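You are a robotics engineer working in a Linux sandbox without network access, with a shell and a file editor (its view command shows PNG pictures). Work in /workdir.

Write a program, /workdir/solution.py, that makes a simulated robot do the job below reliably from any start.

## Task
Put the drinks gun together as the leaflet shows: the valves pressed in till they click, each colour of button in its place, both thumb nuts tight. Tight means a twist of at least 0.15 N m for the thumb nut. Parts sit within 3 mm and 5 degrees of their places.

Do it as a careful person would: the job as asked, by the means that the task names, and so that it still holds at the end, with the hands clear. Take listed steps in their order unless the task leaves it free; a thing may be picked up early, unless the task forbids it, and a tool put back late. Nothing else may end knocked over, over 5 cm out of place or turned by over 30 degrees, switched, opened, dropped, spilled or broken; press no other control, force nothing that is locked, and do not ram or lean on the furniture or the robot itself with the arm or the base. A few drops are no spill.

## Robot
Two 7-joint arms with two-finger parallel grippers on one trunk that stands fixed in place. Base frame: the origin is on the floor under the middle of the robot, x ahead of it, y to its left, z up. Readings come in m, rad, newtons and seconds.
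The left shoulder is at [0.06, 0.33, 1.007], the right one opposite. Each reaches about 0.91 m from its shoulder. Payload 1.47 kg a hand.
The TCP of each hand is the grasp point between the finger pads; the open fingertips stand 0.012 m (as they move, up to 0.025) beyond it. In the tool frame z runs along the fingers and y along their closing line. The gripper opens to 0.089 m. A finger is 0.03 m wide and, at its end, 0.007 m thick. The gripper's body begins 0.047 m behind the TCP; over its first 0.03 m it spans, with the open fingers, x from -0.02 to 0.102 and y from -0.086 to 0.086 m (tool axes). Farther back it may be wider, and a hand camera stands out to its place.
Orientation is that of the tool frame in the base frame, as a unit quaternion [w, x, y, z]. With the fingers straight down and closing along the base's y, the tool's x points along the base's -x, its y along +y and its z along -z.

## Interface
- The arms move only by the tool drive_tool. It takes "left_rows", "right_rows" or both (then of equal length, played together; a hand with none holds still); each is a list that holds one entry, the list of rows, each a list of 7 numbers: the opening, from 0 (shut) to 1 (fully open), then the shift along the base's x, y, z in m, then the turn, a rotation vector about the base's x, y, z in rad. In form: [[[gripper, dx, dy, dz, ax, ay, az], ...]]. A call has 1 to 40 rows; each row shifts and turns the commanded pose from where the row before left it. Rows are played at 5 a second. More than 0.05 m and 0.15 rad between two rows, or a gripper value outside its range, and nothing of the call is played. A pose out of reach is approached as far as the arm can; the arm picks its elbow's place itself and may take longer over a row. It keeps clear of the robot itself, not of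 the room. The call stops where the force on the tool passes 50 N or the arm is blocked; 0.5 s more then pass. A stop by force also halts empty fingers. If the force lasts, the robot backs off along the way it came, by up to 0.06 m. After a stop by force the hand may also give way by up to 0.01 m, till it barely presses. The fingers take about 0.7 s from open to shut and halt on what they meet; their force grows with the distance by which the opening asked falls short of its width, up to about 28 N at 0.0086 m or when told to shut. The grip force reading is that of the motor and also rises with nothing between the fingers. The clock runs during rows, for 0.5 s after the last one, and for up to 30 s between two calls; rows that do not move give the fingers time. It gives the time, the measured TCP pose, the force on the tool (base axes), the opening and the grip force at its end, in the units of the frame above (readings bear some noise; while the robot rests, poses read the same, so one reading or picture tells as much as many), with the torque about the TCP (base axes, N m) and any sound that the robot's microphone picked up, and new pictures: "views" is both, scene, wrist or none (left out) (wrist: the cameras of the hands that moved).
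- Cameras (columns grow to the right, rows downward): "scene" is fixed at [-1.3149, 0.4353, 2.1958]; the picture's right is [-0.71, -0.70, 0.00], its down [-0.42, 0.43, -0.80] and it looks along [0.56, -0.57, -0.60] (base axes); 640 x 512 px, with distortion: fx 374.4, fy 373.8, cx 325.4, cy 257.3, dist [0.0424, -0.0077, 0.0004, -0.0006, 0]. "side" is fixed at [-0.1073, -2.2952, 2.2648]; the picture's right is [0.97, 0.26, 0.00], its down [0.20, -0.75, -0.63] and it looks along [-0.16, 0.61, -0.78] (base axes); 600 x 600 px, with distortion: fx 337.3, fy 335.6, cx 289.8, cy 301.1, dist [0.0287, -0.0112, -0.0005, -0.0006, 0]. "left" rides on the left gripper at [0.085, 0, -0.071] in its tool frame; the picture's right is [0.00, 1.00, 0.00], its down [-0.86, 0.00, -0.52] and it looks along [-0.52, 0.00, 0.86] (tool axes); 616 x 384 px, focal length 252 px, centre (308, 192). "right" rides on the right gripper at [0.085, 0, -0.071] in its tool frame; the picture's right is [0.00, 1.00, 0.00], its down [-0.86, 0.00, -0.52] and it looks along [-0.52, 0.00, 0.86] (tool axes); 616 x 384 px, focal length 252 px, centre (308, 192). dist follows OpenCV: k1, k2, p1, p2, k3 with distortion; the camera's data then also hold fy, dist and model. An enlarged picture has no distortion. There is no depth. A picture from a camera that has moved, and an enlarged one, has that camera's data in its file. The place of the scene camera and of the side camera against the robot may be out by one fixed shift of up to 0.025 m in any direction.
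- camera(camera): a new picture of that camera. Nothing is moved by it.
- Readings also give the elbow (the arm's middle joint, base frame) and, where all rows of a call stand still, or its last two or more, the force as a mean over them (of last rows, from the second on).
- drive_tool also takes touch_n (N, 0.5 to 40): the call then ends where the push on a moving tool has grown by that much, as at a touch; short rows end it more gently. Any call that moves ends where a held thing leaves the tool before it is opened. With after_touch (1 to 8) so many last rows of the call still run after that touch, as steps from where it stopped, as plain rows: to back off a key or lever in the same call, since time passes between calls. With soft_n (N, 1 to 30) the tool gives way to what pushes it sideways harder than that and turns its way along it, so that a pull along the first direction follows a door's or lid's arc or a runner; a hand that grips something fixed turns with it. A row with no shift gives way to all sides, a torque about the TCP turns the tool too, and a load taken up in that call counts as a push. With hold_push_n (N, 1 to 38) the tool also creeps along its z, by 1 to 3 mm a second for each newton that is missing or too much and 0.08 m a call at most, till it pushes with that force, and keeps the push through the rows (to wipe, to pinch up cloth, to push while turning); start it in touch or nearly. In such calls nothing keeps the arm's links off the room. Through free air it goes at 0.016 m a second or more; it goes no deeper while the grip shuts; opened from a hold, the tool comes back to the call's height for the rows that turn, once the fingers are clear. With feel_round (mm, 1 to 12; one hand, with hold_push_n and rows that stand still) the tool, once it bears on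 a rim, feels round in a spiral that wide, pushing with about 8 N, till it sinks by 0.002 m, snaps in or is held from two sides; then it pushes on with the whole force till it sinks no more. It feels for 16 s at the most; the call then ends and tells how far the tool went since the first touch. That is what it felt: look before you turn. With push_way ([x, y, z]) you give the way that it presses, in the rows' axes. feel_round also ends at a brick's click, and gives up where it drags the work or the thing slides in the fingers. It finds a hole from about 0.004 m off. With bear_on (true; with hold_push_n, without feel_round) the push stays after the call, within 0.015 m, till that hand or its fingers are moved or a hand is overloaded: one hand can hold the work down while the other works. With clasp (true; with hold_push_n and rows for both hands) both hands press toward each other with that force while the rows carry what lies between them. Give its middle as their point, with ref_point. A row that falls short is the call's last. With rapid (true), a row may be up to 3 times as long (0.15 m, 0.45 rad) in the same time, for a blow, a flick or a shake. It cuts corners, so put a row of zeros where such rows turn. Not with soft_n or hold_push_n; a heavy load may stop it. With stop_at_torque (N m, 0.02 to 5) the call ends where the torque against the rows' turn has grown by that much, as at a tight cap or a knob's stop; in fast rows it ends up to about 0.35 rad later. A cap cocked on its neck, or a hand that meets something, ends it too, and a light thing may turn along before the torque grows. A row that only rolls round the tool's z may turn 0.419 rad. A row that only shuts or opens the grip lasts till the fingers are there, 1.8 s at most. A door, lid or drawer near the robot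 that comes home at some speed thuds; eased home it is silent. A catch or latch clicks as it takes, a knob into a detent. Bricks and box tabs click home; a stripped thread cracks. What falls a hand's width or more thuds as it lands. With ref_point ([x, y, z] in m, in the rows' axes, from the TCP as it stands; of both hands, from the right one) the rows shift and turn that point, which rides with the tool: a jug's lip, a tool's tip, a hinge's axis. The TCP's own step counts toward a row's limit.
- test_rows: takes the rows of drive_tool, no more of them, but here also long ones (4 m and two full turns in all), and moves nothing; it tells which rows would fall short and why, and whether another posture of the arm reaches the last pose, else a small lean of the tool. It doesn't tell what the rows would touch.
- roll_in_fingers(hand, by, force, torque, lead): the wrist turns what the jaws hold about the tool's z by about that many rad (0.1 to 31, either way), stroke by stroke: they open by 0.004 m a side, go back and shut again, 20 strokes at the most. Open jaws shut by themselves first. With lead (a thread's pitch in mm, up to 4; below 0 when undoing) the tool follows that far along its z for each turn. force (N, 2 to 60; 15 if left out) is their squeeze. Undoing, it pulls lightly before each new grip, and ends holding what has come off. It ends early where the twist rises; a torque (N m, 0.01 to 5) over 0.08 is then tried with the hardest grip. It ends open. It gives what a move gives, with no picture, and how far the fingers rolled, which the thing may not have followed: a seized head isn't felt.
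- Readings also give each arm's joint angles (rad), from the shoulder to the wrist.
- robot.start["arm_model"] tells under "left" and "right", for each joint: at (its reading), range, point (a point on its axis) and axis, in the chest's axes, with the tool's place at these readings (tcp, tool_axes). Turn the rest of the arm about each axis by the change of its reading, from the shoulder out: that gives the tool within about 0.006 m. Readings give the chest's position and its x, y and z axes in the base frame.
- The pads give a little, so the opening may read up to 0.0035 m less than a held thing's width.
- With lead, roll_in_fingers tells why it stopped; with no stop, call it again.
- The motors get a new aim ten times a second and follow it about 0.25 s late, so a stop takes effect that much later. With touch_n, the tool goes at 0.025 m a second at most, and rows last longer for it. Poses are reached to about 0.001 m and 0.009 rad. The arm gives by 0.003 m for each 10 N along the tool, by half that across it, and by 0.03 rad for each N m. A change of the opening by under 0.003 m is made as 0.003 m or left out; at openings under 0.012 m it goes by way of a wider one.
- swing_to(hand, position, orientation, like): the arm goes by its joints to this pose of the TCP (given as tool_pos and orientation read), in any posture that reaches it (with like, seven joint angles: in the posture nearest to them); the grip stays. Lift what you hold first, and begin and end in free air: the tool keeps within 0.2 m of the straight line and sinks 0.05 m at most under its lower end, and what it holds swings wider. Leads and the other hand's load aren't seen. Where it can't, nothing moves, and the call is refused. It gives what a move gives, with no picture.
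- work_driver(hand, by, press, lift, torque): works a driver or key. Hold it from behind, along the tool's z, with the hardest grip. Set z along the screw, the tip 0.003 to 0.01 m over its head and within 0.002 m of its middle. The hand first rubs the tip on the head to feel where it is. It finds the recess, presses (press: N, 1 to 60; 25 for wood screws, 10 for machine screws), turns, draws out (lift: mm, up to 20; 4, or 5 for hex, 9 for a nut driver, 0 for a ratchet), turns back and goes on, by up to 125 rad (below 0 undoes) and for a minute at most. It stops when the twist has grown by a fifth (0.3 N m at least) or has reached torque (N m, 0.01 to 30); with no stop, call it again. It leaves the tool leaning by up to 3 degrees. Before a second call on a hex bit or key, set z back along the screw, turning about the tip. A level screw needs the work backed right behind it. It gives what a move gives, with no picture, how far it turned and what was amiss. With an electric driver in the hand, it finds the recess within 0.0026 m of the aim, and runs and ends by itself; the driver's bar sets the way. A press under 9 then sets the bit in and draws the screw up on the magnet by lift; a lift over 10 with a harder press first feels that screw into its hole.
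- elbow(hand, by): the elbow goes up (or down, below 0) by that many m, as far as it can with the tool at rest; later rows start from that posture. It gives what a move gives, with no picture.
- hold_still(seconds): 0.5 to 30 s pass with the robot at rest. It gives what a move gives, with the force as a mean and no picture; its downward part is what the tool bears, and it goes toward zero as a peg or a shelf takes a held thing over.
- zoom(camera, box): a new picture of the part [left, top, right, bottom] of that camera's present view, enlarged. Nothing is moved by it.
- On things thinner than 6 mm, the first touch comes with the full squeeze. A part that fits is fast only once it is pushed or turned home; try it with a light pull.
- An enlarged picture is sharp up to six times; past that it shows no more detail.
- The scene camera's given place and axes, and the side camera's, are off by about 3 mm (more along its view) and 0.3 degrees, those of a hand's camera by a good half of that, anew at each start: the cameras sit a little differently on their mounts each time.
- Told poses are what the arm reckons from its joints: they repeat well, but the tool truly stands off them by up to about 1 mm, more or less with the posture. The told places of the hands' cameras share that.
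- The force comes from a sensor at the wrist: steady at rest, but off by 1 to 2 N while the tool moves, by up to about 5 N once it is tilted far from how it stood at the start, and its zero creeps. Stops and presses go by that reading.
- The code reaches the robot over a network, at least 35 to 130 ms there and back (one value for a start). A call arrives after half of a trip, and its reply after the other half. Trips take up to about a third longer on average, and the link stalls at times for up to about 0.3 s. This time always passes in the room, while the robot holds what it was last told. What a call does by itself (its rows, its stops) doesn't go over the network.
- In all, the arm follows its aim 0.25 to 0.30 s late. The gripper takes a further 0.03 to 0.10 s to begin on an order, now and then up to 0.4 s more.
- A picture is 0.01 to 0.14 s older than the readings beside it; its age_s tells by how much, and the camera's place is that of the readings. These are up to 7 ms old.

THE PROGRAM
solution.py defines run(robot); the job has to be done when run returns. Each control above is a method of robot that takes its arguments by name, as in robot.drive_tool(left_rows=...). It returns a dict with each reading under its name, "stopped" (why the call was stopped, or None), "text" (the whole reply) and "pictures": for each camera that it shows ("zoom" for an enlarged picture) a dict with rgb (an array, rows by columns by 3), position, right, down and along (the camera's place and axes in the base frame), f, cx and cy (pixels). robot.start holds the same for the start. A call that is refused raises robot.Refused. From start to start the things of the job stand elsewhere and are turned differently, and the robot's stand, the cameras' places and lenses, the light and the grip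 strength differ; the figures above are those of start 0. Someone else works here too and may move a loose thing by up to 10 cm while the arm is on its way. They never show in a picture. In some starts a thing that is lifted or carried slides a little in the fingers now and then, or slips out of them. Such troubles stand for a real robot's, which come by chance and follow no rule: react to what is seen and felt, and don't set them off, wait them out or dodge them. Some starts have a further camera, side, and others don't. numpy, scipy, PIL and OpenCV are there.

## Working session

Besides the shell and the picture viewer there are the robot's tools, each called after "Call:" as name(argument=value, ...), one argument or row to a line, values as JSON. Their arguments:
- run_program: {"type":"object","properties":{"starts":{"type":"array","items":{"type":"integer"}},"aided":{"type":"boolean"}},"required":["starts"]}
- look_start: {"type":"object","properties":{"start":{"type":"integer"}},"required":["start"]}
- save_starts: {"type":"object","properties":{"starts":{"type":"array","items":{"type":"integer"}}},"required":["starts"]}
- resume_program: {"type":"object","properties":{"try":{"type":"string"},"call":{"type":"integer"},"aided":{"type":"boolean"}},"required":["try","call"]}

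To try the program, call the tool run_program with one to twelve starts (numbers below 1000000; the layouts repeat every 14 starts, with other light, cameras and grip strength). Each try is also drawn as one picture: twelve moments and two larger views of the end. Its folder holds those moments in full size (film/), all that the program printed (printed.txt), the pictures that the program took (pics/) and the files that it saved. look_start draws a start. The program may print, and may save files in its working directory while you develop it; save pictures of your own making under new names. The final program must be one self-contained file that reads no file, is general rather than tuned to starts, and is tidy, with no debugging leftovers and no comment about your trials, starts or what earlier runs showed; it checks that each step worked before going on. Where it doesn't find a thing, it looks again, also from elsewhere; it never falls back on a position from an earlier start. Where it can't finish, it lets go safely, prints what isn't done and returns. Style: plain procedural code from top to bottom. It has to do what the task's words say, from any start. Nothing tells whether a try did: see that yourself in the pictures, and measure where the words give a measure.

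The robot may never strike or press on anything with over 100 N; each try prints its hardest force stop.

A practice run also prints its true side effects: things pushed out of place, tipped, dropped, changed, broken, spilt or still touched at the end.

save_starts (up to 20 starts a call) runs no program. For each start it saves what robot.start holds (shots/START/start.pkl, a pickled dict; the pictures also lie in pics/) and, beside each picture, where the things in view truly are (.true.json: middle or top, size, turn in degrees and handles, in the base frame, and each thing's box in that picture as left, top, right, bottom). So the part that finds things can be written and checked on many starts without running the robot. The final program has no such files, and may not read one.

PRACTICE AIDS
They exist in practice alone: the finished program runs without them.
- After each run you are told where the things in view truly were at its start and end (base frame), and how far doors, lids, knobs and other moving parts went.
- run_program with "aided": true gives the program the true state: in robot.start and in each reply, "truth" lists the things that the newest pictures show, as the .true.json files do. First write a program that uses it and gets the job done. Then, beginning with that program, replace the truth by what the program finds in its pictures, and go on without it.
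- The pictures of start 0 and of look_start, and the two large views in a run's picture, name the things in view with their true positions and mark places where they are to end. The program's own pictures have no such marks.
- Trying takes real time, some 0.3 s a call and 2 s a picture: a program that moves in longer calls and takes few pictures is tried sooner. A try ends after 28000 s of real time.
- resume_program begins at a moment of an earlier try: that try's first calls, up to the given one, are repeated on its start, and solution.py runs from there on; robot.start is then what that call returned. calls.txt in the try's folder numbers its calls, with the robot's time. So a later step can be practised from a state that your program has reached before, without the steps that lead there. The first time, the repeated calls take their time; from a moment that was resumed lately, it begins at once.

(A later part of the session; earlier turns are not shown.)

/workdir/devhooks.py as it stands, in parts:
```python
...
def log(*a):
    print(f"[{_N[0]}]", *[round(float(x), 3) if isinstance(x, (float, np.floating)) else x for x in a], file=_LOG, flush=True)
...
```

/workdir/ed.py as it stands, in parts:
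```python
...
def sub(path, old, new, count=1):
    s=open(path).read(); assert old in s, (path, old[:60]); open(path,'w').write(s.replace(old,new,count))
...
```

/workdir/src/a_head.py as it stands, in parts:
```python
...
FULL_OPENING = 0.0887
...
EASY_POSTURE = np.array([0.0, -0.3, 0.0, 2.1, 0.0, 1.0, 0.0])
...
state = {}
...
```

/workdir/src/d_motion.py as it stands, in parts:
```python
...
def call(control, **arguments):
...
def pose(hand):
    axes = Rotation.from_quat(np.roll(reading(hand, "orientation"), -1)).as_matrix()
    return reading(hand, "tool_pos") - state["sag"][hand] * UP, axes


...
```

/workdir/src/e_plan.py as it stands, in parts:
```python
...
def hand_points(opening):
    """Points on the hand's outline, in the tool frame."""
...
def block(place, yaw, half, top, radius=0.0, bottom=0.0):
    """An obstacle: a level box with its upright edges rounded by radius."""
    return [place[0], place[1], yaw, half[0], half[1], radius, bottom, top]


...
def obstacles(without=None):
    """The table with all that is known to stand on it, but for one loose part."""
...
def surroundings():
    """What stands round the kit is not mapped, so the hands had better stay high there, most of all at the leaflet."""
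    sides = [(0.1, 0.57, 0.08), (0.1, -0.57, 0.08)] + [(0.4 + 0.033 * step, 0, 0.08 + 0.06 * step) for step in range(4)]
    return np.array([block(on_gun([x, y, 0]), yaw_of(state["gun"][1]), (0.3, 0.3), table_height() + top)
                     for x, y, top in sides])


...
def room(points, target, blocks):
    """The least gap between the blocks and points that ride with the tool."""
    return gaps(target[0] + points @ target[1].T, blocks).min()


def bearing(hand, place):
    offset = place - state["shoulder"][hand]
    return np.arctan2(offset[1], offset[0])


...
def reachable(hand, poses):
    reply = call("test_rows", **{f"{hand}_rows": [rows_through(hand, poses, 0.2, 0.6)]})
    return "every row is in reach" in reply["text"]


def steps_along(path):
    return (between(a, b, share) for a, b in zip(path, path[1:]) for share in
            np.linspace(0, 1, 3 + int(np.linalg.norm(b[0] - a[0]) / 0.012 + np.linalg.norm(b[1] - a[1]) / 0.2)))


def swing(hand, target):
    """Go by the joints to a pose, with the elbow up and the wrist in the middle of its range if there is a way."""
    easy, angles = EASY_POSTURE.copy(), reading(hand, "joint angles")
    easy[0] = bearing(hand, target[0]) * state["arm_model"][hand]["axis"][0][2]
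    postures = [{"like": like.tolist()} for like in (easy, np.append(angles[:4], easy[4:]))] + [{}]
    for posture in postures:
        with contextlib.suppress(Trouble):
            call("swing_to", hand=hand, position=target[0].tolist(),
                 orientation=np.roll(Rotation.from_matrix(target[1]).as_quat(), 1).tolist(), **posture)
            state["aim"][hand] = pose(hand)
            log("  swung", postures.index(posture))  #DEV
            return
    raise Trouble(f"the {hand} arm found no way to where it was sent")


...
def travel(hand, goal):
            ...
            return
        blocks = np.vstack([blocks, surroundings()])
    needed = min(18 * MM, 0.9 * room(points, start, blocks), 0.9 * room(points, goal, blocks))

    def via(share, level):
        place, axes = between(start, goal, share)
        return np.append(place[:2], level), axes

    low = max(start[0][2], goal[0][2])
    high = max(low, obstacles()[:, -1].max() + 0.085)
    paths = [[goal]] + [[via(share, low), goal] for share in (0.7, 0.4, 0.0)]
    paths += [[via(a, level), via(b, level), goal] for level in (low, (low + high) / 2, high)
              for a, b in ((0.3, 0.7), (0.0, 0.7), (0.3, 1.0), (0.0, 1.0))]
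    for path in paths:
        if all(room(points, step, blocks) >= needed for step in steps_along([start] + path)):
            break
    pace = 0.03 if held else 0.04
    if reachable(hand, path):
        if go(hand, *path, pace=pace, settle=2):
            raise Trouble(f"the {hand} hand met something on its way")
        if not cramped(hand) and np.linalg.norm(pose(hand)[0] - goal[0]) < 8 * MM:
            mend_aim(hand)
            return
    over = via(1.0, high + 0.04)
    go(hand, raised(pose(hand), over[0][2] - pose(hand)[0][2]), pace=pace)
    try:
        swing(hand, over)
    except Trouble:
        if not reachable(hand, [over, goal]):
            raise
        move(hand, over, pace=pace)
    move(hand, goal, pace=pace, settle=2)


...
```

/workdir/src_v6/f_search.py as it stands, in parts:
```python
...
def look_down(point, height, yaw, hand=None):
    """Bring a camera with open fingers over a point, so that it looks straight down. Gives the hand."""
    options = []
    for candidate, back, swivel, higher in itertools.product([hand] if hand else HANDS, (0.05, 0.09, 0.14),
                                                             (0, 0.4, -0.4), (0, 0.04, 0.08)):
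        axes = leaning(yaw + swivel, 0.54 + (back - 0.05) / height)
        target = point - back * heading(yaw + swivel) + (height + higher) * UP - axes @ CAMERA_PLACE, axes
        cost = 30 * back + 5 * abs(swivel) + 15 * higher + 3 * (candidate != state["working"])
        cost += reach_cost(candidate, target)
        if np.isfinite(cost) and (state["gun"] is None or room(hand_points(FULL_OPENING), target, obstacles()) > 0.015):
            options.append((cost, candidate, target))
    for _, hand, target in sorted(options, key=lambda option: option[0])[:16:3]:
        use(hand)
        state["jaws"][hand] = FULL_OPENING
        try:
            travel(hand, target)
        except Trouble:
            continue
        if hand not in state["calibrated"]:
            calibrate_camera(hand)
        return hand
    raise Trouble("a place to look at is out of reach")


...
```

```bash
cd /workdir && python3 - <<'E'
from ed import sub, block
block('src/e_plan.py','swing','''def swing(hand, target):
    """Go by the joints to a pose, with the elbow up and the wrist in the middle of its range if there is a way."""
    like = EASY_POSTURE.copy()
    like[0] = bearing(hand, target[0]) * state["arm_model"][hand]["axis"][0][2]
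    goal = {"position": target[0].tolist(), "orientation": np.roll(Rotation.from_matrix(target[1]).as_quat(), 1).tolist()}
    try:
        call("swing_to", hand=hand, like=like.tolist(), **goal)
    except Trouble:
        log("  any posture")  #DEV
        call("swing_to", hand=hand, **goal)
    state["aim"][hand] = pose(hand)
'''.replace('''    goal = {"position": target[0].tolist(), "orientation": np.roll(Rotation.from_matrix(target[1]).as_quat(), 1).tolist()}
''','''    position, orientation = target[0].tolist(), np.roll(Rotation.from_matrix(target[1]).as_quat(), 1).tolist()
''').replace('like=like.tolist(), **goal','position=position, orientation=orientation, like=like.tolist()').replace('**goal','position=position, orientation=orientation'))
sub('src/e_plan.py','''    low = max(start[0][2], goal[0][2])
''','''    def clear(path):
        return all(room(points, step, blocks) >= needed for step in steps_along([state["aim"][hand]] + path))

    low = max(start[0][2], goal[0][2])
''')
sub('src/e_plan.py','''    for path in paths:
        if all(room(points, step, blocks) >= needed for step in steps_along([start] + path)):
            break
    pace = 0.03 if held else 0.04
''','''    path, pace = next(filter(clear, paths), paths[-1]), 0.03 if held else 0.04
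''')
sub('src/e_plan.py','''        if not reachable(hand, [over, goal]):
            raise
''','''        over = via(1.0, pose(hand)[0][2])
        if not (clear([over, goal]) and reachable(hand, [over, goal])):
            raise
''')
sub('src/f_search.py','''    options = []
    for candidate''','''    options = []
    blocks = None if state["gun"] is None else np.vstack([obstacles(), surroundings()])
    for candidate''')
sub('src/f_search.py','''(state["gun"] is None or room(hand_points(FULL_OPENING), target, obstacles()) > 0.015)''','''(blocks is None or room(hand_points(FULL_OPENING), target, blocks) > 0.015)''')
E
awk 'length>120 && !/#DEV/' src/*.py; diff -ru src_v6 src | grep -v '^ ' | cut -c1-140; cp -r src src_v7; python3 build.py dev
```

```text
diff -ru src_v6/a_head.py src/a_head.py
--- src_v6/a_head.py	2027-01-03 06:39:25.718034507 +0000
+++ src/a_head.py	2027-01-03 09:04:27.802076991 +0000
@@ -118,6 +118,10 @@
+def between(a, b, share):
+    return a[0] + share * (b[0] - a[0]), turn(share * Rotation.from_matrix(b[1] @ a[1].T).as_rotvec()) @ a[1]
+
+
diff -ru src_v6/d_motion.py src/d_motion.py
--- src_v6/d_motion.py	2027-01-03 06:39:25.718047976 +0000
+++ src/d_motion.py	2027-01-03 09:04:27.800296865 +0000
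@@ -62,6 +62,12 @@
+def mend_aim(hand):
+    """Draw the counted pose toward the measured one while the hand rests in free air, for each stop puts it off."""
+    miss = np.linalg.norm(pose(hand)[0] - state["aim"][hand][0])
+    state["aim"][hand] = between(state["aim"][hand], pose(hand), 1 - 0.6 / max(1, miss / MM))
+
+
@@ -69,6 +75,8 @@
+    if options.get("settle"):
+        mend_aim(hand)
@@ -164,7 +172,7 @@
-                 zeroed={}, first_views={}, wanted=[], mishaps=[], sag=dict.fromkeys(HANDS, 0.0))
+                 zeroed={}, first_views={}, wanted=[], mishaps=[], wariness=1, sag=dict.fromkeys(HANDS, 0.0))
diff -ru src_v6/e_plan.py src/e_plan.py
--- src_v6/e_plan.py	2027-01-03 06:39:25.718094622 +0000
+++ src/e_plan.py	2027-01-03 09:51:38.291319692 +0000
@@ -14,8 +14,9 @@
-    rings = [circle(0, 0, z, radius, 16)[:, :3] for radius, z in ((0.04, -0.085), (0.05, -0.13), (0.052, -0.19))]
-    return np.vstack([points] + rings)
+    wrist = [circle(0, 0, -back, np.interp(back, [0.085, 0.13, 0.19, 0.235], [0.04, 0.05, 0.052, 0.07]), 16)[:, :3]
+             for back in np.linspace(0.085, 0.235, 8)]
+    return np.vstack([points] + wrist)
@@ -78,9 +79,10 @@
-    """What stands round the kit is not mapped, so the hands had better stay high there."""
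-    return np.array([block(on_gun([x, y, 0]), yaw_of(state["gun"][1]), (0.3, 0.3), table_height() + 0.08)
-                     for x, y in ((0.1, 0.57), (0.1, -0.57), (0.4, 0))])
+    """What stands round the kit is not mapped, so the hands had better stay high there, most of all at the leaflet."""
+    sides = [(0.1, 0.57, 0.08), (0.1, -0.57, 0.08)] + [(0.4 + 0.033 * step, 0, 0.08 + 0.06 * step) for step in range(4)]
+    return np.array([block(on_gun([x, y, 0]), yaw_of(state["gun"][1]), (0.3, 0.3), table_height() + top)
+                     for x, y, top in sides])
@@ -123,7 +125,7 @@
-    outside = np.clip(-gaps(placed, surroundings()).min() / (3 * MM), 0, 8)
+    outside = np.interp(-gaps(placed, surroundings()).min() * state["wariness"] / MM, [0, 21, 33], [0, 7, 36])
@@ -140,21 +142,21 @@
-def between(a, b, share):
-    return a[0] + share * (b[0] - a[0]), turn(share * Rotation.from_matrix(b[1] @ a[1].T).as_rotvec()) @ a[1]
-
-
-    """Go by the joints to a pose, with the elbow up and the wrist in the middle of its range."""
+    """Go by the joints to a pose, with the elbow up and the wrist in the middle of its range if there is a way."""
-    call("swing_to", hand=hand, position=[float(v) for v in target[0]], like=[float(v) for v in like],
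-         orientation=[float(v) for v in np.roll(Rotation.from_matrix(target[1]).as_quat(), 1)])
+    position, orientation = target[0].tolist(), np.roll(Rotation.from_matrix(target[1]).as_quat(), 1).tolist()
+    try:
+        call("swing_to", hand=hand, position=position, orientation=orientation, like=like.tolist())
+    except Trouble:
+        log("  any posture")  #DEV
+        call("swing_to", hand=hand, position=position, orientation=orientation)
@@ -164,43 +166,56 @@
+def creep(hand, *poses, touch=5, settle=0):
+    """Move slowly where room is tight. After a touch off the mapped area, the hands keep out of there if they can."""
+    if go(hand, *poses, pace=5 * MM, settle=settle, touch_n=touch):
+        if room(hand_points(float(reading(hand, "opening"))), pose(hand), surroundings()) < 0:
+            state["wariness"] *= 4
+        raise Trouble("the fingers met something on their way to it")
+
+
+    At the edge of the mapped area it comes down by feel.
+    points = np.vstack([hand_points(held["width"]), load_points()]) if held else hand_points(state["jaws"][hand])
+        if room(points, goal, surroundings()) < 8 * MM:
+            travel(hand, raised(goal, 0.03))
+            creep(hand, goal, settle=2)
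+            return
-    points = hand_points(state["jaws"][hand])
-    if held:
-        points = np.vstack([hand_points(held["width"]), load_points()])
+    def clear(path):
+        return all(room(points, step, blocks) >= needed for step in steps_along([state["aim"][hand]] + path))
+
-    high = max(low, blocks[:, -1].max() + 0.085)
+    high = max(low, obstacles()[:, -1].max() + 0.085)
-    for path in paths:
-        if all(room(points, step, blocks) >= needed for step in steps_along([start] + path)):
-            break
-    pace = 0.03 if held else 0.04
+    path, pace = next(filter(clear, paths), paths[-1]), 0.03 if held else 0.04
+            mend_aim(hand)
-        if not reachable(hand, [over, goal]):
+        over = via(1.0, pose(hand)[0][2])
+        if not (clear([over, goal]) and reachable(hand, [over, goal])):
diff -ru src_v6/f_search.py src/f_search.py
--- src_v6/f_search.py	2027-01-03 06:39:25.718061395 +0000
+++ src/f_search.py	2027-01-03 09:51:38.292359672 +0000
@@ -5,13 +5,14 @@
+    blocks = None if state["gun"] is None else np.vstack([obstacles(), surroundings()])
-        if np.isfinite(cost) and (state["gun"] is None or room(hand_points(FULL_OPENING), target, obstacles()) > 0.015):
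+        if np.isfinite(cost) and (blocks is None or room(hand_points(FULL_OPENING), target, blocks) > 0.015):
diff -ru src_v6/g_handle.py src/g_handle.py
--- src_v6/g_handle.py	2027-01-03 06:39:25.718109322 +0000
+++ src/g_handle.py	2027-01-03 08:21:28.256429958 +0000
@@ -85,8 +85,7 @@
-    if go(hand, *approach[1:], pace=5 * MM, touch_n=5):
-        raise Trouble("the fingers met something on their way to it")
+    creep(hand, *approach[1:])
diff -ru src_v6/g_stray.py src/g_stray.py
--- src_v6/g_stray.py	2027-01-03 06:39:25.718076033 +0000
+++ src/g_stray.py	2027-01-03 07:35:07.155466209 +0000
@@ -36,12 +36,13 @@
-    """Two pictures of what lies at a point, from places well apart that have a clear sight of it."""
+    """Two pictures of what lies at a point, from places well apart that have a clear sight of it over the kit."""
-        return np.mean(gaps(sight, blocks).min(axis=(1, 2)) < 0) + np.linalg.norm(spot - point)
+        outside = max(0, abs((spot - state["gun"][0]) @ state["gun"][1][:, 1]) - 0.22)
+        return np.mean(gaps(sight, blocks).min(axis=(1, 2)) < 0) + np.linalg.norm(spot - point) + 3 * outside
diff -ru src_v6/g_tip.py src/g_tip.py
--- src_v6/g_tip.py	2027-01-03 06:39:25.718157340 +0000
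+++ src/g_tip.py	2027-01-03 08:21:28.256607387 +0000
@@ -217,8 +217,7 @@
-    if go(hand, *[raised(step, sweep["press"]) for step in sweep["in"][1:]], pace=5 * MM, touch_n=4):
-        raise Trouble("the fingers met something on their way to it")
+    creep(hand, *[raised(step, sweep["press"]) for step in sweep["in"][1:]], touch=4)
```

Call:
run_program(
  starts=[88,89,90,91,92,93,94,95,96,97,98,99],
)

```text
start 88: the program ran to its end; ended at 724 s after 508 calls; force stops 0; side effects: none; picture: runs/050_start88/film.png
truly, at the start (base frame, m): red button middle [0.675, -0.129, 0.738], turned -101.0 degrees; yellow button middle [0.591, -0.173, 0.738], turned -111.0 degrees; green button middle [0.683, -0.07, 0.738], turned -80.0 degrees; orange button middle [0.526, -0.086, 0.738], turned -100.0 degrees; white button middle [0.625, -0.057, 0.738], turned -117.0 degrees; blue button middle [0.655, -0.174, 0.738], turned -74.0 degrees; retainer plate middle [0.755, 0.132, 0.744], turned -87.0 degrees; face plate middle [0.782, -0.103, 0.747], turned -74.0 degrees; valve cartridge middle [0.592, 0.214, 0.749], turned -85.0 degrees; valve cartridge middle [0.595, 0.172, 0.749], turned -85.0 degrees; valve cartridge middle [0.598, 0.13, 0.749], turned -85.0 degrees; valve cartridge middle [0.633, 0.217, 0.749], turned -85.0 degrees; valve cartridge middle [0.637, 0.175, 0.749], turned -85.0 degrees; valve cartridge middle [0.64, 0.133, 0.749], turned -85.0 degrees; thumb nut middle [0.748, 0.214, 0.741], turned -94.0 degrees; thumb nut middle [0.77, -0.194, 0.741], turned -82.0 degrees
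truly, at the end (base frame, m): red button middle [0.78, 0.027, 0.819], turned -91.0 degrees; yellow button middle [0.779, 0.002, 0.82], turned -98.0 degrees; green button middle [0.755, 0.027, 0.819], turned -87.0 degrees; orange button middle [0.754, 0.003, 0.819], turned -95.0 degrees; white button middle [0.73, 0.027, 0.819], turned -85.0 degrees; blue button middle [0.729, 0.003, 0.819], turned -94.0 degrees; retainer plate middle [0.754, 0.015, 0.806], turned -91.0 degrees; face plate middle [0.754, 0.015, 0.814], turned -91.0 degrees; valve cartridge middle [0.755, 0.002, 0.803], turned -117.0 degrees; valve cartridge middle [0.78, 0.002, 0.804], turned -100.0 degrees; valve cartridge middle [0.78, 0.027, 0.804], turned -86.0 degrees; valve cartridge middle [0.73, 0.003, 0.803], turned -101.0 degrees; valve cartridge middle [0.73, 0.028, 0.803], turned -86.0 degrees; valve cartridge middle [0.755, 0.027, 0.803], turned -86.0 degrees; thumb nut middle [0.806, 0.015, 0.83], turned -126.0 degrees; thumb nut middle [0.704, 0.015, 0.83], turned -54.0 degrees
The drinks gun is put together.

start 89: the program ran to its end; ended at 865 s after 589 calls; force stops 0; side effects: none; picture: runs/050_start89/film.png
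truly, at the start (base frame, m): red button middle [0.539, -0.061, 0.738], turned -67.0 degrees; yellow button middle [0.656, -0.142, 0.738], turned -73.0 degrees; green button middle [0.589, -0.084, 0.738], turned -102.0 degrees; orange button middle [0.524, -0.146, 0.738], turned -122.0 degrees; white button middle [0.651, -0.093, 0.738], turned -73.0 degrees; blue button middle [0.7, -0.04, 0.738], turned -95.0 degrees; retainer plate middle [0.718, 0.123, 0.744], turned -103.0 degrees; face plate middle [0.746, -0.113, 0.747], turned -90.0 degrees; valve cartridge middle [0.569, 0.199, 0.749], turned -102.0 degrees; valve cartridge middle [0.56, 0.158, 0.749], turned -102.0 degrees; valve cartridge middle [0.551, 0.117, 0.749], turned -102.0 degrees; valve cartridge middle [0.61, 0.19, 0.749], turned -102.0 degrees; valve cartridge middle [0.601, 0.149, 0.749], turned -102.0 degrees; valve cartridge middle [0.592, 0.108, 0.749], turned -102.0 degrees; thumb nut middle [0.749, 0.208, 0.741], turned -89.0 degrees; thumb nut middle [0.705, -0.186, 0.741], turned -100.0 degrees
truly, at the end (base frame, m): red button middle [0.78, 0.028, 0.82], turned -89.0 degrees; yellow button middle [0.779, 0.003, 0.819], turned -94.0 degrees; green button middle [0.755, 0.028, 0.819], turned -91.0 degrees; orange button middle [0.755, 0.003, 0.819], turned -99.0 degrees; white button middle [0.73, 0.028, 0.819], turned -91.0 degrees; blue button middle [0.73, 0.003, 0.819], turned -92.0 degrees; retainer plate middle [0.754, 0.015, 0.806], turned -90.0 degrees; face plate middle [0.755, 0.015, 0.814], turned -90.0 degrees; valve cartridge middle [0.78, 0.027, 0.804], turned -117.0 degrees; valve cartridge middle [0.78, 0.002, 0.803], turned -118.0 degrees; valve cartridge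 middle [0.755, 0.027, 0.803], turned -103.0 degrees; valve cartridge middle [0.755, 0.002, 0.803], turned -131.0 degrees; valve cartridge middle [0.73, 0.028, 0.803], turned -102.0 degrees; valve cartridge middle [0.73, 0.003, 0.803], turned -119.0 degrees; thumb nut middle [0.806, 0.015, 0.83], turned -120.0 degrees; thumb nut middle [0.704, 0.015, 0.83], turned -105.0 degrees
blue button: it is no longer where it was seen
The drinks gun is put together.

start 90: the program ran to its end; ended at 931 s after 624 calls; force stops 0; side effects: none; picture: runs/050_start90/film.png
truly, at the start (base frame, m): red button middle [0.54, -0.077, 0.738], turned -81.0 degrees; yellow button middle [0.562, -0.189, 0.738], turned -56.0 degrees; green button middle [0.586, -0.094, 0.738], turned -77.0 degrees; orange button middle [0.632, -0.189, 0.738], turned -69.0 degrees; white button middle [0.652, -0.096, 0.738], turned -73.0 degrees; blue button middle [0.578, -0.132, 0.738], turned -92.0 degrees; retainer plate middle [0.694, 0.118, 0.744], turned -75.0 degrees; face plate middle [0.759, -0.097, 0.747], turned -89.0 degrees; valve cartridge middle [0.522, 0.196, 0.749], turned -81.0 degrees; valve cartridge middle [0.528, 0.155, 0.749], turned -81.0 degrees; valve cartridge middle [0.535, 0.113, 0.749], turned -81.0 degrees; valve cartridge middle [0.563, 0.203, 0.749], turned -81.0 degrees; valve cartridge middle [0.57, 0.161, 0.749], turned -81.0 degrees; valve cartridge middle [0.577, 0.12, 0.749], turned -81.0 degrees; thumb nut middle [0.665, 0.206, 0.741], turned -120.0 degrees; thumb nut middle [0.756, -0.167, 0.741], turned -109.0 degrees
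truly, at the end (base frame, m): red button middle [0.781, 0.027, 0.819], turned -95.0 degrees; yellow button middle [0.78, 0.002, 0.819], turned -95.0 degrees; green button middle [0.756, 0.027, 0.819], turned -89.0 degrees; orange button middle [0.755, 0.003, 0.819], turned -89.0 degrees; white button middle [0.731, 0.027, 0.819], turned -98.0 degrees; blue button middle [0.73, 0.003, 0.819], turned -94.0 degrees; retainer plate middle [0.755, 0.015, 0.806], turned -91.0 degrees; face plate middle [0.755, 0.015, 0.814], turned -91.0 degrees; valve cartridge middle [0.755, 0.002, 0.803], turned -111.0 degrees; valve cartridge middle [0.78, 0.002, 0.803], turned -111.0 degrees; valve cartridge middle [0.78, 0.027, 0.803], turned -80.0 degrees; valve cartridge middle [0.73, 0.002, 0.803], turned -112.0 degrees; valve cartridge middle [0.73, 0.027, 0.803], turned -83.0 degrees; valve cartridge middle [0.755, 0.027, 0.803], turned -81.0 degrees; thumb nut middle [0.806, 0.014, 0.83], turned -153.0 degrees; thumb nut middle [0.704, 0.015, 0.83], turned -112.0 degrees
valve: the part slipped out of the fingers
The drinks gun is put together.

start 91: the program ran to its end; ended at 817 s after 598 calls; force stops 1, the hardest at 50 N; side effects: none; picture: runs/050_start91/film.png
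truly, at the start (base frame, m): red button middle [0.637, -0.132, 0.738], turned -81.0 degrees; yellow button middle [0.549, -0.162, 0.738], turned -79.0 degrees; green button middle [0.583, -0.056, 0.738], turned -95.0 degrees; orange button middle [0.754, -0.199, 0.738], turned -108.0 degrees; white button middle [0.633, -0.068, 0.738], turned -96.0 degrees; blue button middle [0.62, -0.191, 0.738], turned -101.0 degrees; retainer plate middle [0.777, 0.129, 0.744], turned -87.0 degrees; face plate middle [0.742, -0.1, 0.747], turned -101.0 degrees; valve cartridge middle [0.618, 0.251, 0.749], turned -90.0 degrees; valve cartridge middle [0.618, 0.209, 0.749], turned -90.0 degrees; valve cartridge middle [0.618, 0.167, 0.749], turned -90.0 degrees; valve cartridge middle [0.66, 0.251, 0.749], turned -90.0 degrees; valve cartridge middle [0.66, 0.209, 0.749], turned -90.0 degrees; valve cartridge middle [0.66, 0.167, 0.749], turned -90.0 degrees; thumb nut middle [0.66, 0.091, 0.741], turned -124.0 degrees; thumb nut middle [0.703, -0.185, 0.741], turned -124.0 degrees
truly, at the end (base frame, m): red button middle [0.78, 0.028, 0.819], turned -90.0 degrees; yellow button middle [0.779, 0.003, 0.819], turned -93.0 degrees; green button middle [0.755, 0.028, 0.819], turned -96.0 degrees; orange button middle [0.755, 0.003, 0.819], turned -99.0 degrees; white button middle [0.73, 0.028, 0.819], turned -91.0 degrees; blue button middle [0.73, 0.003, 0.819], turned -93.0 degrees; retainer plate middle [0.755, 0.014, 0.806], turned -91.0 degrees; face plate middle [0.755, 0.014, 0.814], turned -91.0 degrees; valve cartridge middle [0.755, 0.002, 0.803], turned -120.0 degrees; valve cartridge middle [0.78, 0.002, 0.803], turned -105.0 degrees; valve cartridge middle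 [0.78, 0.027, 0.803], turned -91.0 degrees; valve cartridge middle [0.73, 0.002, 0.803], turned -91.0 degrees; valve cartridge middle [0.73, 0.027, 0.803], turned -90.0 degrees; valve cartridge middle [0.755, 0.027, 0.803], turned -91.0 degrees; thumb nut middle [0.704, 0.015, 0.83], turned -90.0 degrees; thumb nut middle [0.806, 0.014, 0.83], turned -113.0 degrees
nut: it is no longer where it was seen
nut: the right hand did not get where it was sent (out of reach)
The drinks gun is put together.

start 92: the program ran to its end; ended at 702 s after 529 calls; force stops 0; side effects: none; picture: runs/050_start92/film.png
truly, at the start (base frame, m): red button middle [0.689, -0.184, 0.738], turned -68.0 degrees; yellow button middle [0.543, -0.092, 0.738], turned -108.0 degrees; green button middle [0.668, -0.146, 0.738], turned -92.0 degrees; orange button middle [0.607, -0.175, 0.738], turned -98.0 degrees; white button middle [0.631, -0.053, 0.738], turned -95.0 degrees; blue button middle [0.641, -0.102, 0.738], turned -97.0 degrees; retainer plate middle [0.761, 0.114, 0.744], turned -78.0 degrees; face plate middle [0.778, -0.088, 0.747], turned -74.0 degrees; valve cartridge middle [0.577, 0.226, 0.749], turned -75.0 degrees; valve cartridge middle [0.588, 0.185, 0.749], turned -75.0 degrees; valve cartridge middle [0.599, 0.145, 0.749], turned -75.0 degrees; valve cartridge middle [0.618, 0.237, 0.749], turned -75.0 degrees; valve cartridge middle [0.629, 0.196, 0.749], turned -75.0 degrees; valve cartridge middle [0.64, 0.156, 0.749], turned -75.0 degrees; thumb nut middle [0.711, 0.193, 0.741], turned -101.0 degrees; thumb nut middle [0.729, -0.162, 0.741], turned -92.0 degrees
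truly, at the end (base frame, m): red button middle [0.78, 0.027, 0.82], turned -89.0 degrees; yellow button middle [0.779, 0.002, 0.819], turned -77.0 degrees; green button middle [0.755, 0.027, 0.819], turned -92.0 degrees; orange button middle [0.755, 0.002, 0.819], turned -101.0 degrees; white button middle [0.73, 0.028, 0.819], turned -88.0 degrees; blue button middle [0.73, 0.003, 0.819], turned -98.0 degrees; retainer plate middle [0.755, 0.015, 0.806], turned -91.0 degrees; face plate middle [0.755, 0.014, 0.814], turned -91.0 degrees; valve cartridge middle [0.78, 0.027, 0.804], turned -106.0 degrees; valve cartridge middle [0.78, 0.002, 0.803], turned -90.0 degrees; valve cartridge middle [0.755, 0.002, 0.803], turned -90.0 degrees; valve cartridge middle [0.755, 0.027, 0.803], turned -106.0 degrees; valve cartridge middle [0.73, 0.027, 0.803], turned -76.0 degrees; valve cartridge middle [0.73, 0.002, 0.803], turned -89.0 degrees; thumb nut middle [0.806, 0.014, 0.83], turned -134.0 degrees; thumb nut middle [0.704, 0.015, 0.83], turned -93.0 degrees
white button: the fingers did not shut on it
The drinks gun is put together.

start 93: the program ran to its end; ended at 716 s after 493 calls; force stops 0; side effects: none; picture: runs/050_start93/film.png
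truly, at the start (base frame, m): red button middle [0.649, -0.138, 0.738], turned -91.0 degrees; yellow button middle [0.547, -0.164, 0.738], turned -112.0 degrees; green button middle [0.534, -0.077, 0.738], turned -86.0 degrees; orange button middle [0.615, -0.19, 0.738], turned -101.0 degrees; white button middle [0.623, -0.059, 0.738], turned -113.0 degrees; blue button middle [0.583, -0.086, 0.738], turned -94.0 degrees; retainer plate middle [0.766, 0.135, 0.744], turned -101.0 degrees; face plate middle [0.754, -0.097, 0.747], turned -85.0 degrees; valve cartridge middle [0.614, 0.207, 0.749], turned -115.0 degrees; valve cartridge middle [0.597, 0.169, 0.749], turned -115.0 degrees; valve cartridge middle [0.579, 0.131, 0.749], turned -115.0 degrees; valve cartridge middle [0.652, 0.19, 0.749], turned -115.0 degrees; valve cartridge middle [0.635, 0.151, 0.749], turned -115.0 degrees; valve cartridge middle [0.617, 0.113, 0.749], turned -115.0 degrees; thumb nut middle [0.758, 0.212, 0.741], turned -121.0 degrees; thumb nut middle [0.686, -0.189, 0.741], turned -81.0 degrees
truly, at the end (base frame, m): red button middle [0.78, 0.027, 0.819], turned -83.0 degrees; yellow button middle [0.78, 0.002, 0.819], turned -97.0 degrees; green button middle [0.755, 0.027, 0.819], turned -89.0 degrees; orange button middle [0.755, 0.002, 0.819], turned -101.0 degrees; white button middle [0.73, 0.027, 0.819], turned -81.0 degrees; blue button middle [0.73, 0.003, 0.819], turned -94.0 degrees; retainer plate middle [0.755, 0.014, 0.806], turned -91.0 degrees; face plate middle [0.755, 0.014, 0.814], turned -90.0 degrees; valve cartridge middle [0.755, 0.027, 0.803], turned -115.0 degrees; valve cartridge middle [0.78, 0.002, 0.803], turned -129.0 degrees; valve cartridge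 middle [0.78, 0.027, 0.803], turned -115.0 degrees; valve cartridge middle [0.73, 0.002, 0.803], turned -145.0 degrees; valve cartridge middle [0.73, 0.027, 0.803], turned -116.0 degrees; valve cartridge middle [0.755, 0.002, 0.803], turned -126.0 degrees; thumb nut middle [0.806, 0.014, 0.83], turned -151.0 degrees; thumb nut middle [0.704, 0.015, 0.83], turned -84.0 degrees
The drinks gun is put together.

start 94: the program ran to its end; ended at 2106 s after 1271 calls; force stops 1, the hardest at 50 N; side effects: none; picture: runs/050_start94/film.png
truly, at the start (base frame, m): red button middle [0.636, -0.136, 0.738], turned -111.0 degrees; yellow button middle [0.51, -0.053, 0.738], turned -83.0 degrees; green button middle [0.602, -0.043, 0.738], turned -57.0 degrees; orange button middle [0.529, -0.159, 0.738], turned -63.0 degrees; white button middle [0.644, -0.076, 0.738], turned -103.0 degrees; blue button middle [0.677, -0.201, 0.738], turned -90.0 degrees; retainer plate middle [0.774, 0.114, 0.744], turned -92.0 degrees; face plate middle [0.759, -0.087, 0.747], turned -101.0 degrees; valve cartridge middle [0.614, 0.179, 0.749], turned -82.0 degrees; valve cartridge middle [0.62, 0.137, 0.749], turned -82.0 degrees; valve cartridge middle [0.626, 0.095, 0.749], turned -82.0 degrees; valve cartridge middle [0.656, 0.184, 0.749], turned -82.0 degrees; valve cartridge middle [0.662, 0.143, 0.749], turned -82.0 degrees; valve cartridge middle [0.668, 0.101, 0.749], turned -82.0 degrees; thumb nut middle [0.767, 0.243, 0.741], turned -88.0 degrees; thumb nut middle [0.723, -0.191, 0.741], turned -85.0 degrees
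truly, at the end (base frame, m): red button middle [0.636, -0.136, 0.738], turned -111.0 degrees; yellow button middle [0.51, -0.053, 0.738], turned -83.0 degrees; green button middle [0.602, -0.043, 0.738], turned -57.0 degrees; orange button middle [0.529, -0.159, 0.738], turned -63.0 degrees; white button middle [0.644, -0.076, 0.738], turned -103.0 degrees; blue button middle [0.677, -0.201, 0.738], turned -90.0 degrees; retainer plate middle [0.775, 0.114, 0.744], turned -92.0 degrees; face plate middle [0.759, -0.087, 0.747], turned -101.0 degrees; valve cartridge middle [0.754, 0.002, 0.803], turned -96.0 degrees; valve cartridge middle [0.78, 0.002, 0.803], turned -97.0 degrees; valve cartridge middle [0.78, 0.027, 0.803], turned -52.0 degrees; valve cartridge middle [0.756, 0.073, 0.736], turned 94.0 degrees; valve cartridge middle [0.729, 0.027, 0.803], turned -82.0 degrees; valve cartridge middle [0.755, 0.027, 0.803], turned -63.0 degrees; thumb nut middle [0.767, 0.243, 0.741], turned -88.0 degrees; thumb nut middle [0.723, -0.191, 0.741], turned -85.0 degrees
valve: the part slipped out of the fingers
valve: it is nowhere to be seen
valve: it is nowhere to be seen
valve: it is nowhere to be seen
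valve: it is nowhere to be seen
valve: it is nowhere to be seen
valve: it is nowhere to be seen
valve: no hand has the room and the reach to take it and put it in
valve: no hand has the room and the reach to take it and put it in
Stopped: the valve could not be fitted. Not done: valve, retainer, red button, yellow button, green button, orange button, white button, blue button, face plate, nut, nut.

start 95: the program ran to its end; ended at 822 s after 631 calls; force stops 0; side effects: none; picture: runs/050_start95/film.png
truly, at the start (base frame, m): red button middle [0.552, -0.097, 0.738], turned -79.0 degrees; yellow button middle [0.526, -0.17, 0.738], turned -94.0 degrees; green button middle [0.518, 0.027, 0.738], turned -111.0 degrees; orange button middle [0.631, -0.196, 0.738], turned -66.0 degrees; white button middle [0.628, -0.053, 0.738], turned -95.0 degrees; blue button middle [0.586, -0.146, 0.738], turned -118.0 degrees; retainer plate middle [0.782, 0.118, 0.744], turned -77.0 degrees; face plate middle [0.756, -0.102, 0.747], turned -74.0 degrees; valve cartridge middle [0.577, 0.22, 0.749], turned -115.0 degrees; valve cartridge middle [0.559, 0.182, 0.749], turned -115.0 degrees; valve cartridge middle [0.541, 0.144, 0.749], turned -115.0 degrees; valve cartridge middle [0.615, 0.202, 0.749], turned -115.0 degrees; valve cartridge middle [0.597, 0.164, 0.749], turned -115.0 degrees; valve cartridge middle [0.579, 0.126, 0.749], turned -115.0 degrees; thumb nut middle [0.677, 0.113, 0.741], turned -98.0 degrees; thumb nut middle [0.725, -0.193, 0.741], turned -99.0 degrees
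truly, at the end (base frame, m): red button middle [0.78, 0.027, 0.819], turned -90.0 degrees; yellow button middle [0.78, 0.002, 0.819], turned -93.0 degrees; green button middle [0.755, 0.028, 0.819], turned -92.0 degrees; orange button middle [0.755, 0.003, 0.819], turned -98.0 degrees; white button middle [0.73, 0.028, 0.819], turned -90.0 degrees; blue button middle [0.73, 0.003, 0.819], turned -95.0 degrees; retainer plate middle [0.754, 0.015, 0.806], turned -91.0 degrees; face plate middle [0.754, 0.014, 0.814], turned -91.0 degrees; valve cartridge middle [0.755, 0.027, 0.803], turned -129.0 degrees; valve cartridge middle [0.78, 0.002, 0.803], turned -130.0 degrees; valve cartridge middle [0.78, 0.027, 0.803], turned -115.0 degrees; valve cartridge middle [0.73, 0.002, 0.803], turned -146.0 degrees; valve cartridge middle [0.73, 0.027, 0.803], turned 43.0 degrees; valve cartridge middle [0.755, 0.002, 0.803], turned -129.0 degrees; thumb nut middle [0.806, 0.014, 0.83], turned -116.0 degrees; thumb nut middle [0.704, 0.015, 0.83], turned -88.0 degrees
valve: the part slipped out of the fingers
valve: swing_to was refused: it found no way there; nothing moved
valve: swing_to was refused: it found no way there; nothing moved
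valve: swing_to was refused: it found no way there; nothing moved
The drinks gun is put together.

start 96: the program ran to its end; ended at 722 s after 513 calls; force stops 0; side effects: none; picture: runs/050_start96/film.png
truly, at the start (base frame, m): red button middle [0.679, -0.13, 0.738], turned -108.0 degrees; yellow button middle [0.54, -0.086, 0.738], turned -128.0 degrees; green button middle [0.52, -0.02, 0.738], turned -96.0 degrees; orange button middle [0.588, -0.19, 0.738], turned -110.0 degrees; white button middle [0.61, -0.063, 0.738], turned -98.0 degrees; blue button middle [0.68, -0.046, 0.738], turned -93.0 degrees; retainer plate middle [0.755, 0.115, 0.744], turned -103.0 degrees; face plate middle [0.776, -0.107, 0.747], turned -76.0 degrees; valve cartridge middle [0.54, 0.221, 0.749], turned -79.0 degrees; valve cartridge middle [0.548, 0.18, 0.749], turned -79.0 degrees; valve cartridge middle [0.556, 0.139, 0.749], turned -79.0 degrees; valve cartridge middle [0.581, 0.23, 0.749], turned -79.0 degrees; valve cartridge middle [0.589, 0.188, 0.749], turned -79.0 degrees; valve cartridge middle [0.597, 0.147, 0.749], turned -79.0 degrees; thumb nut middle [0.748, 0.216, 0.741], turned -57.0 degrees; thumb nut middle [0.754, -0.2, 0.741], turned -83.0 degrees
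truly, at the end (base frame, m): red button middle [0.78, 0.027, 0.819], turned -91.0 degrees; yellow button middle [0.779, 0.002, 0.819], turned -97.0 degrees; green button middle [0.755, 0.028, 0.819], turned -90.0 degrees; orange button middle [0.754, 0.002, 0.82], turned -112.0 degrees; white button middle [0.729, 0.028, 0.819], turned -87.0 degrees; blue button middle [0.73, 0.003, 0.819], turned -106.0 degrees; retainer plate middle [0.754, 0.015, 0.806], turned -91.0 degrees; face plate middle [0.754, 0.015, 0.814], turned -91.0 degrees; valve cartridge middle [0.755, 0.002, 0.804], turned -109.0 degrees; valve cartridge middle [0.78, 0.002, 0.803], turned -110.0 degrees; valve cartridge middle [0.78, 0.027, 0.803], turned -79.0 degrees; valve cartridge middle [0.73, 0.002, 0.803], turned -110.0 degrees; valve cartridge middle [0.73, 0.027, 0.803], turned -79.0 degrees; valve cartridge middle [0.755, 0.027, 0.803], turned -80.0 degrees; thumb nut middle [0.806, 0.014, 0.83], turned -89.0 degrees; thumb nut middle [0.704, 0.015, 0.83], turned -38.0 degrees
The drinks gun is put together.

start 97: the program ran to its end; ended at 871 s after 612 calls; force stops 0; side effects: none; picture: runs/050_start97/film.png
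truly, at the start (base frame, m): red button middle [0.419, 0.322, 0.738], turned -83.0 degrees; yellow button middle [0.556, 0.368, 0.738], turned -37.0 degrees; green button middle [0.349, 0.376, 0.738], turned -61.0 degrees; orange button middle [0.541, 0.264, 0.738], turned -75.0 degrees; white button middle [0.518, 0.426, 0.738], turned -28.0 degrees; blue button middle [0.482, 0.324, 0.738], turned -56.0 degrees; retainer plate middle [0.459, 0.623, 0.744], turned -40.0 degrees; face plate middle [0.618, 0.455, 0.747], turned -45.0 degrees; valve cartridge middle [0.266, 0.542, 0.749], turned -42.0 degrees; valve cartridge middle [0.297, 0.514, 0.749], turned -42.0 degrees; valve cartridge middle [0.329, 0.486, 0.749], turned -42.0 degrees; valve cartridge middle [0.294, 0.573, 0.749], turned -42.0 degrees; valve cartridge middle [0.325, 0.545, 0.749], turned -42.0 degrees; valve cartridge middle [0.357, 0.517, 0.749], turned -42.0 degrees; thumb nut middle [0.299, 0.67, 0.741], turned -24.0 degrees; thumb nut middle [0.666, 0.389, 0.741], turned -40.0 degrees
truly, at the end (base frame, m): red button middle [0.532, 0.571, 0.82], turned -37.0 degrees; yellow button middle [0.549, 0.553, 0.82], turned -49.0 degrees; green button middle [0.514, 0.554, 0.82], turned -51.0 degrees; orange button middle [0.531, 0.536, 0.82], turned -46.0 degrees; white button middle [0.496, 0.536, 0.82], turned -41.0 degrees; blue button middle [0.514, 0.518, 0.82], turned -48.0 degrees; retainer plate middle [0.524, 0.545, 0.806], turned -45.0 degrees; face plate middle [0.523, 0.545, 0.814], turned -46.0 degrees; valve cartridge middle [0.532, 0.571, 0.804], turned -11.0 degrees; valve cartridge middle [0.55, 0.553, 0.804], turned -13.0 degrees; valve cartridge middle [0.514, 0.553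, 0.804], turned 3.0 degrees; valve cartridge middle [0.532, 0.536, 0.804], turned 15.0 degrees; valve cartridge middle [0.496, 0.536, 0.804], turned 3.0 degrees; valve cartridge middle [0.514, 0.518, 0.804], turned -27.0 degrees; thumb nut middle [0.559, 0.58, 0.83], turned -131.0 degrees; thumb nut middle [0.487, 0.509, 0.83], turned -29.0 degrees
The drinks gun is put together.

start 98: the program ran to its end; ended at 730 s after 511 calls; force stops 0; side effects: none; picture: runs/050_start98/film.png
truly, at the start (base frame, m): red button middle [0.535, -0.042, 0.738], turned -108.0 degrees; yellow button middle [0.514, -0.13, 0.738], turned -64.0 degrees; green button middle [0.626, -0.137, 0.738], turned -82.0 degrees; orange button middle [0.672, -0.19, 0.738], turned -81.0 degrees; white button middle [0.63, -0.049, 0.738], turned -108.0 degrees; blue button middle [0.564, -0.119, 0.738], turned -62.0 degrees; retainer plate middle [0.774, 0.139, 0.744], turned -87.0 degrees; face plate middle [0.744, -0.095, 0.747], turned -112.0 degrees; valve cartridge middle [0.568, 0.19, 0.749], turned -107.0 degrees; valve cartridge middle [0.556, 0.15, 0.749], turned -107.0 degrees; valve cartridge middle [0.544, 0.11, 0.749], turned -107.0 degrees; valve cartridge middle [0.609, 0.178, 0.749], turned -107.0 degrees; valve cartridge middle [0.597, 0.138, 0.749], turned -107.0 degrees; valve cartridge middle [0.584, 0.098, 0.749], turned -107.0 degrees; thumb nut middle [0.68, 0.097, 0.741], turned -66.0 degrees; thumb nut middle [0.716, -0.183, 0.741], turned -116.0 degrees
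truly, at the end (base frame, m): red button middle [0.78, 0.027, 0.82], turned -87.0 degrees; yellow button middle [0.779, 0.002, 0.82], turned -97.0 degrees; green button middle [0.754, 0.028, 0.82], turned -93.0 degrees; orange button middle [0.754, 0.003, 0.82], turned -98.0 degrees; white button middle [0.73, 0.028, 0.819], turned -159.0 degrees; blue button middle [0.729, 0.003, 0.82], turned -100.0 degrees; retainer plate middle [0.755, 0.015, 0.806], turned -90.0 degrees; face plate middle [0.755, 0.015, 0.814], turned -90.0 degrees; valve cartridge middle [0.78, 0.027, 0.804], turned -107.0 degrees; valve cartridge middle [0.78, 0.002, 0.804], turned -122.0 degrees; valve cartridge middle [0.755, 0.002, 0.804], turned -122.0 degrees; valve cartridge middle [0.73, 0.027, 0.803], turned -108.0 degrees; valve cartridge middle [0.73, 0.002, 0.804], turned -121.0 degrees; thumb nut middle [0.806, 0.014, 0.83], turned -81.0 degrees; thumb nut middle [0.704, 0.015, 0.83], turned -120.0 degrees; shipping label middle [0.698, 0.355, 0.805], turned -90.0 degrees
The drinks gun is put together.

start 99: the program ran to its end; ended at 701 s after 504 calls; force stops 0; side effects: none; picture: runs/050_start99/film.png
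truly, at the start (base frame, m): red button middle [0.705, -0.169, 0.738], turned -97.0 degrees; yellow button middle [0.527, -0.107, 0.738], turned -92.0 degrees; green button middle [0.517, -0.002, 0.738], turned -107.0 degrees; orange button middle [0.578, -0.195, 0.738], turned -115.0 degrees; white button middle [0.619, -0.088, 0.738], turned -60.0 degrees; blue button middle [0.564, -0.144, 0.738], turned -98.0 degrees; retainer plate middle [0.688, 0.116, 0.744], turned -80.0 degrees; face plate middle [0.734, -0.084, 0.747], turned -90.0 degrees; valve cartridge middle [0.542, 0.187, 0.749], turned -97.0 degrees; valve cartridge middle [0.537, 0.145, 0.749], turned -97.0 degrees; valve cartridge middle [0.532, 0.104, 0.749], turned -97.0 degrees; valve cartridge middle [0.583, 0.182, 0.749], turned -97.0 degrees; valve cartridge middle [0.579, 0.141, 0.749], turned -97.0 degrees; valve cartridge middle [0.574, 0.099, 0.749], turned -97.0 degrees; thumb nut middle [0.791, 0.103, 0.741], turned -96.0 degrees; thumb nut middle [0.78, -0.159, 0.741], turned -109.0 degrees
truly, at the end (base frame, m): red button middle [0.78, 0.027, 0.819], turned -81.0 degrees; yellow button middle [0.779, 0.002, 0.819], turned -106.0 degrees; green button middle [0.755, 0.027, 0.819], turned -90.0 degrees; orange button middle [0.755, 0.003, 0.819], turned -91.0 degrees; white button middle [0.73, 0.027, 0.819], turned -90.0 degrees; blue button middle [0.73, 0.002, 0.819], turned -93.0 degrees; retainer plate middle [0.755, 0.015, 0.806], turned -91.0 degrees; face plate middle [0.755, 0.014, 0.814], turned -90.0 degrees; valve cartridge middle [0.78, 0.027, 0.803], turned -100.0 degrees; valve cartridge middle [0.78, 0.002, 0.803], turned -112.0 degrees; valve cartridge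 middle [0.755, 0.027, 0.803], turned -97.0 degrees; valve cartridge middle [0.755, 0.002, 0.803], turned -113.0 degrees; valve cartridge middle [0.73, 0.027, 0.803], turned -96.0 degrees; valve cartridge middle [0.73, 0.002, 0.803], turned -113.0 degrees; thumb nut middle [0.806, 0.014, 0.83], turned -101.0 degrees; thumb nut middle [0.704, 0.015, 0.83], turned -115.0 degrees
The drinks gun is put together.
```

```bash
cd /workdir && ls && wc -l src/*.py && ls runs | tail -15
```

```text
L
P
S
build.py
data
dev.py
devhooks.py
ed.py
final_v1.py
final_v2.py
geo.py
lib0.py
mont.py
pics
runs
shots
show.py
solution.py
src
src_old
src_v1
src_v2
src_v3
src_v4
src_v5a
src_v5b
src_v6
src_v7
start0
t1.py
t10.py
t11.py
t12.py
t13.py
t14.py
t15.py
t16.py
t17.py
t18.py
t19.py
t2.py
t20.py
t21.py
t22.py
t23.py
t24.py
t25.py
t26.py
t27.py
t28.py
t29.py
t3.py
t30.py
t31.py
t32.py
t33.py
t34.py
t4.py
t5.py
t6.py
t7.py
t8.py
t9.py
x1.py
x10.py
x11.py
x12.py
x13.py
x14.py
x15.py
x16.py
x17.py
x18.py
x19.py
x2.py
x20.py
x21.py
x22.py
x23.py
x24.py
x3.py
x4.py
x5.py
x6.py
x7.py
x8.py
x9.py
xlib.py
   138 src/a_head.py
   122 src/b_vis.py
   324 src/c_models.py
   183 src/d_motion.py
   237 src/e_plan.py
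   170 src/f_search.py
   195 src/g_handle.py
   149 src/g_stray.py
   268 src/g_tip.py
   277 src/h_job.py
  2063 total
047_start7
048_start10
049_start13
050_start88
050_start89
050_start90
050_start91
050_start92
050_start93
050_start94
050_start95
050_start96
050_start97
050_start98
050_start99
```

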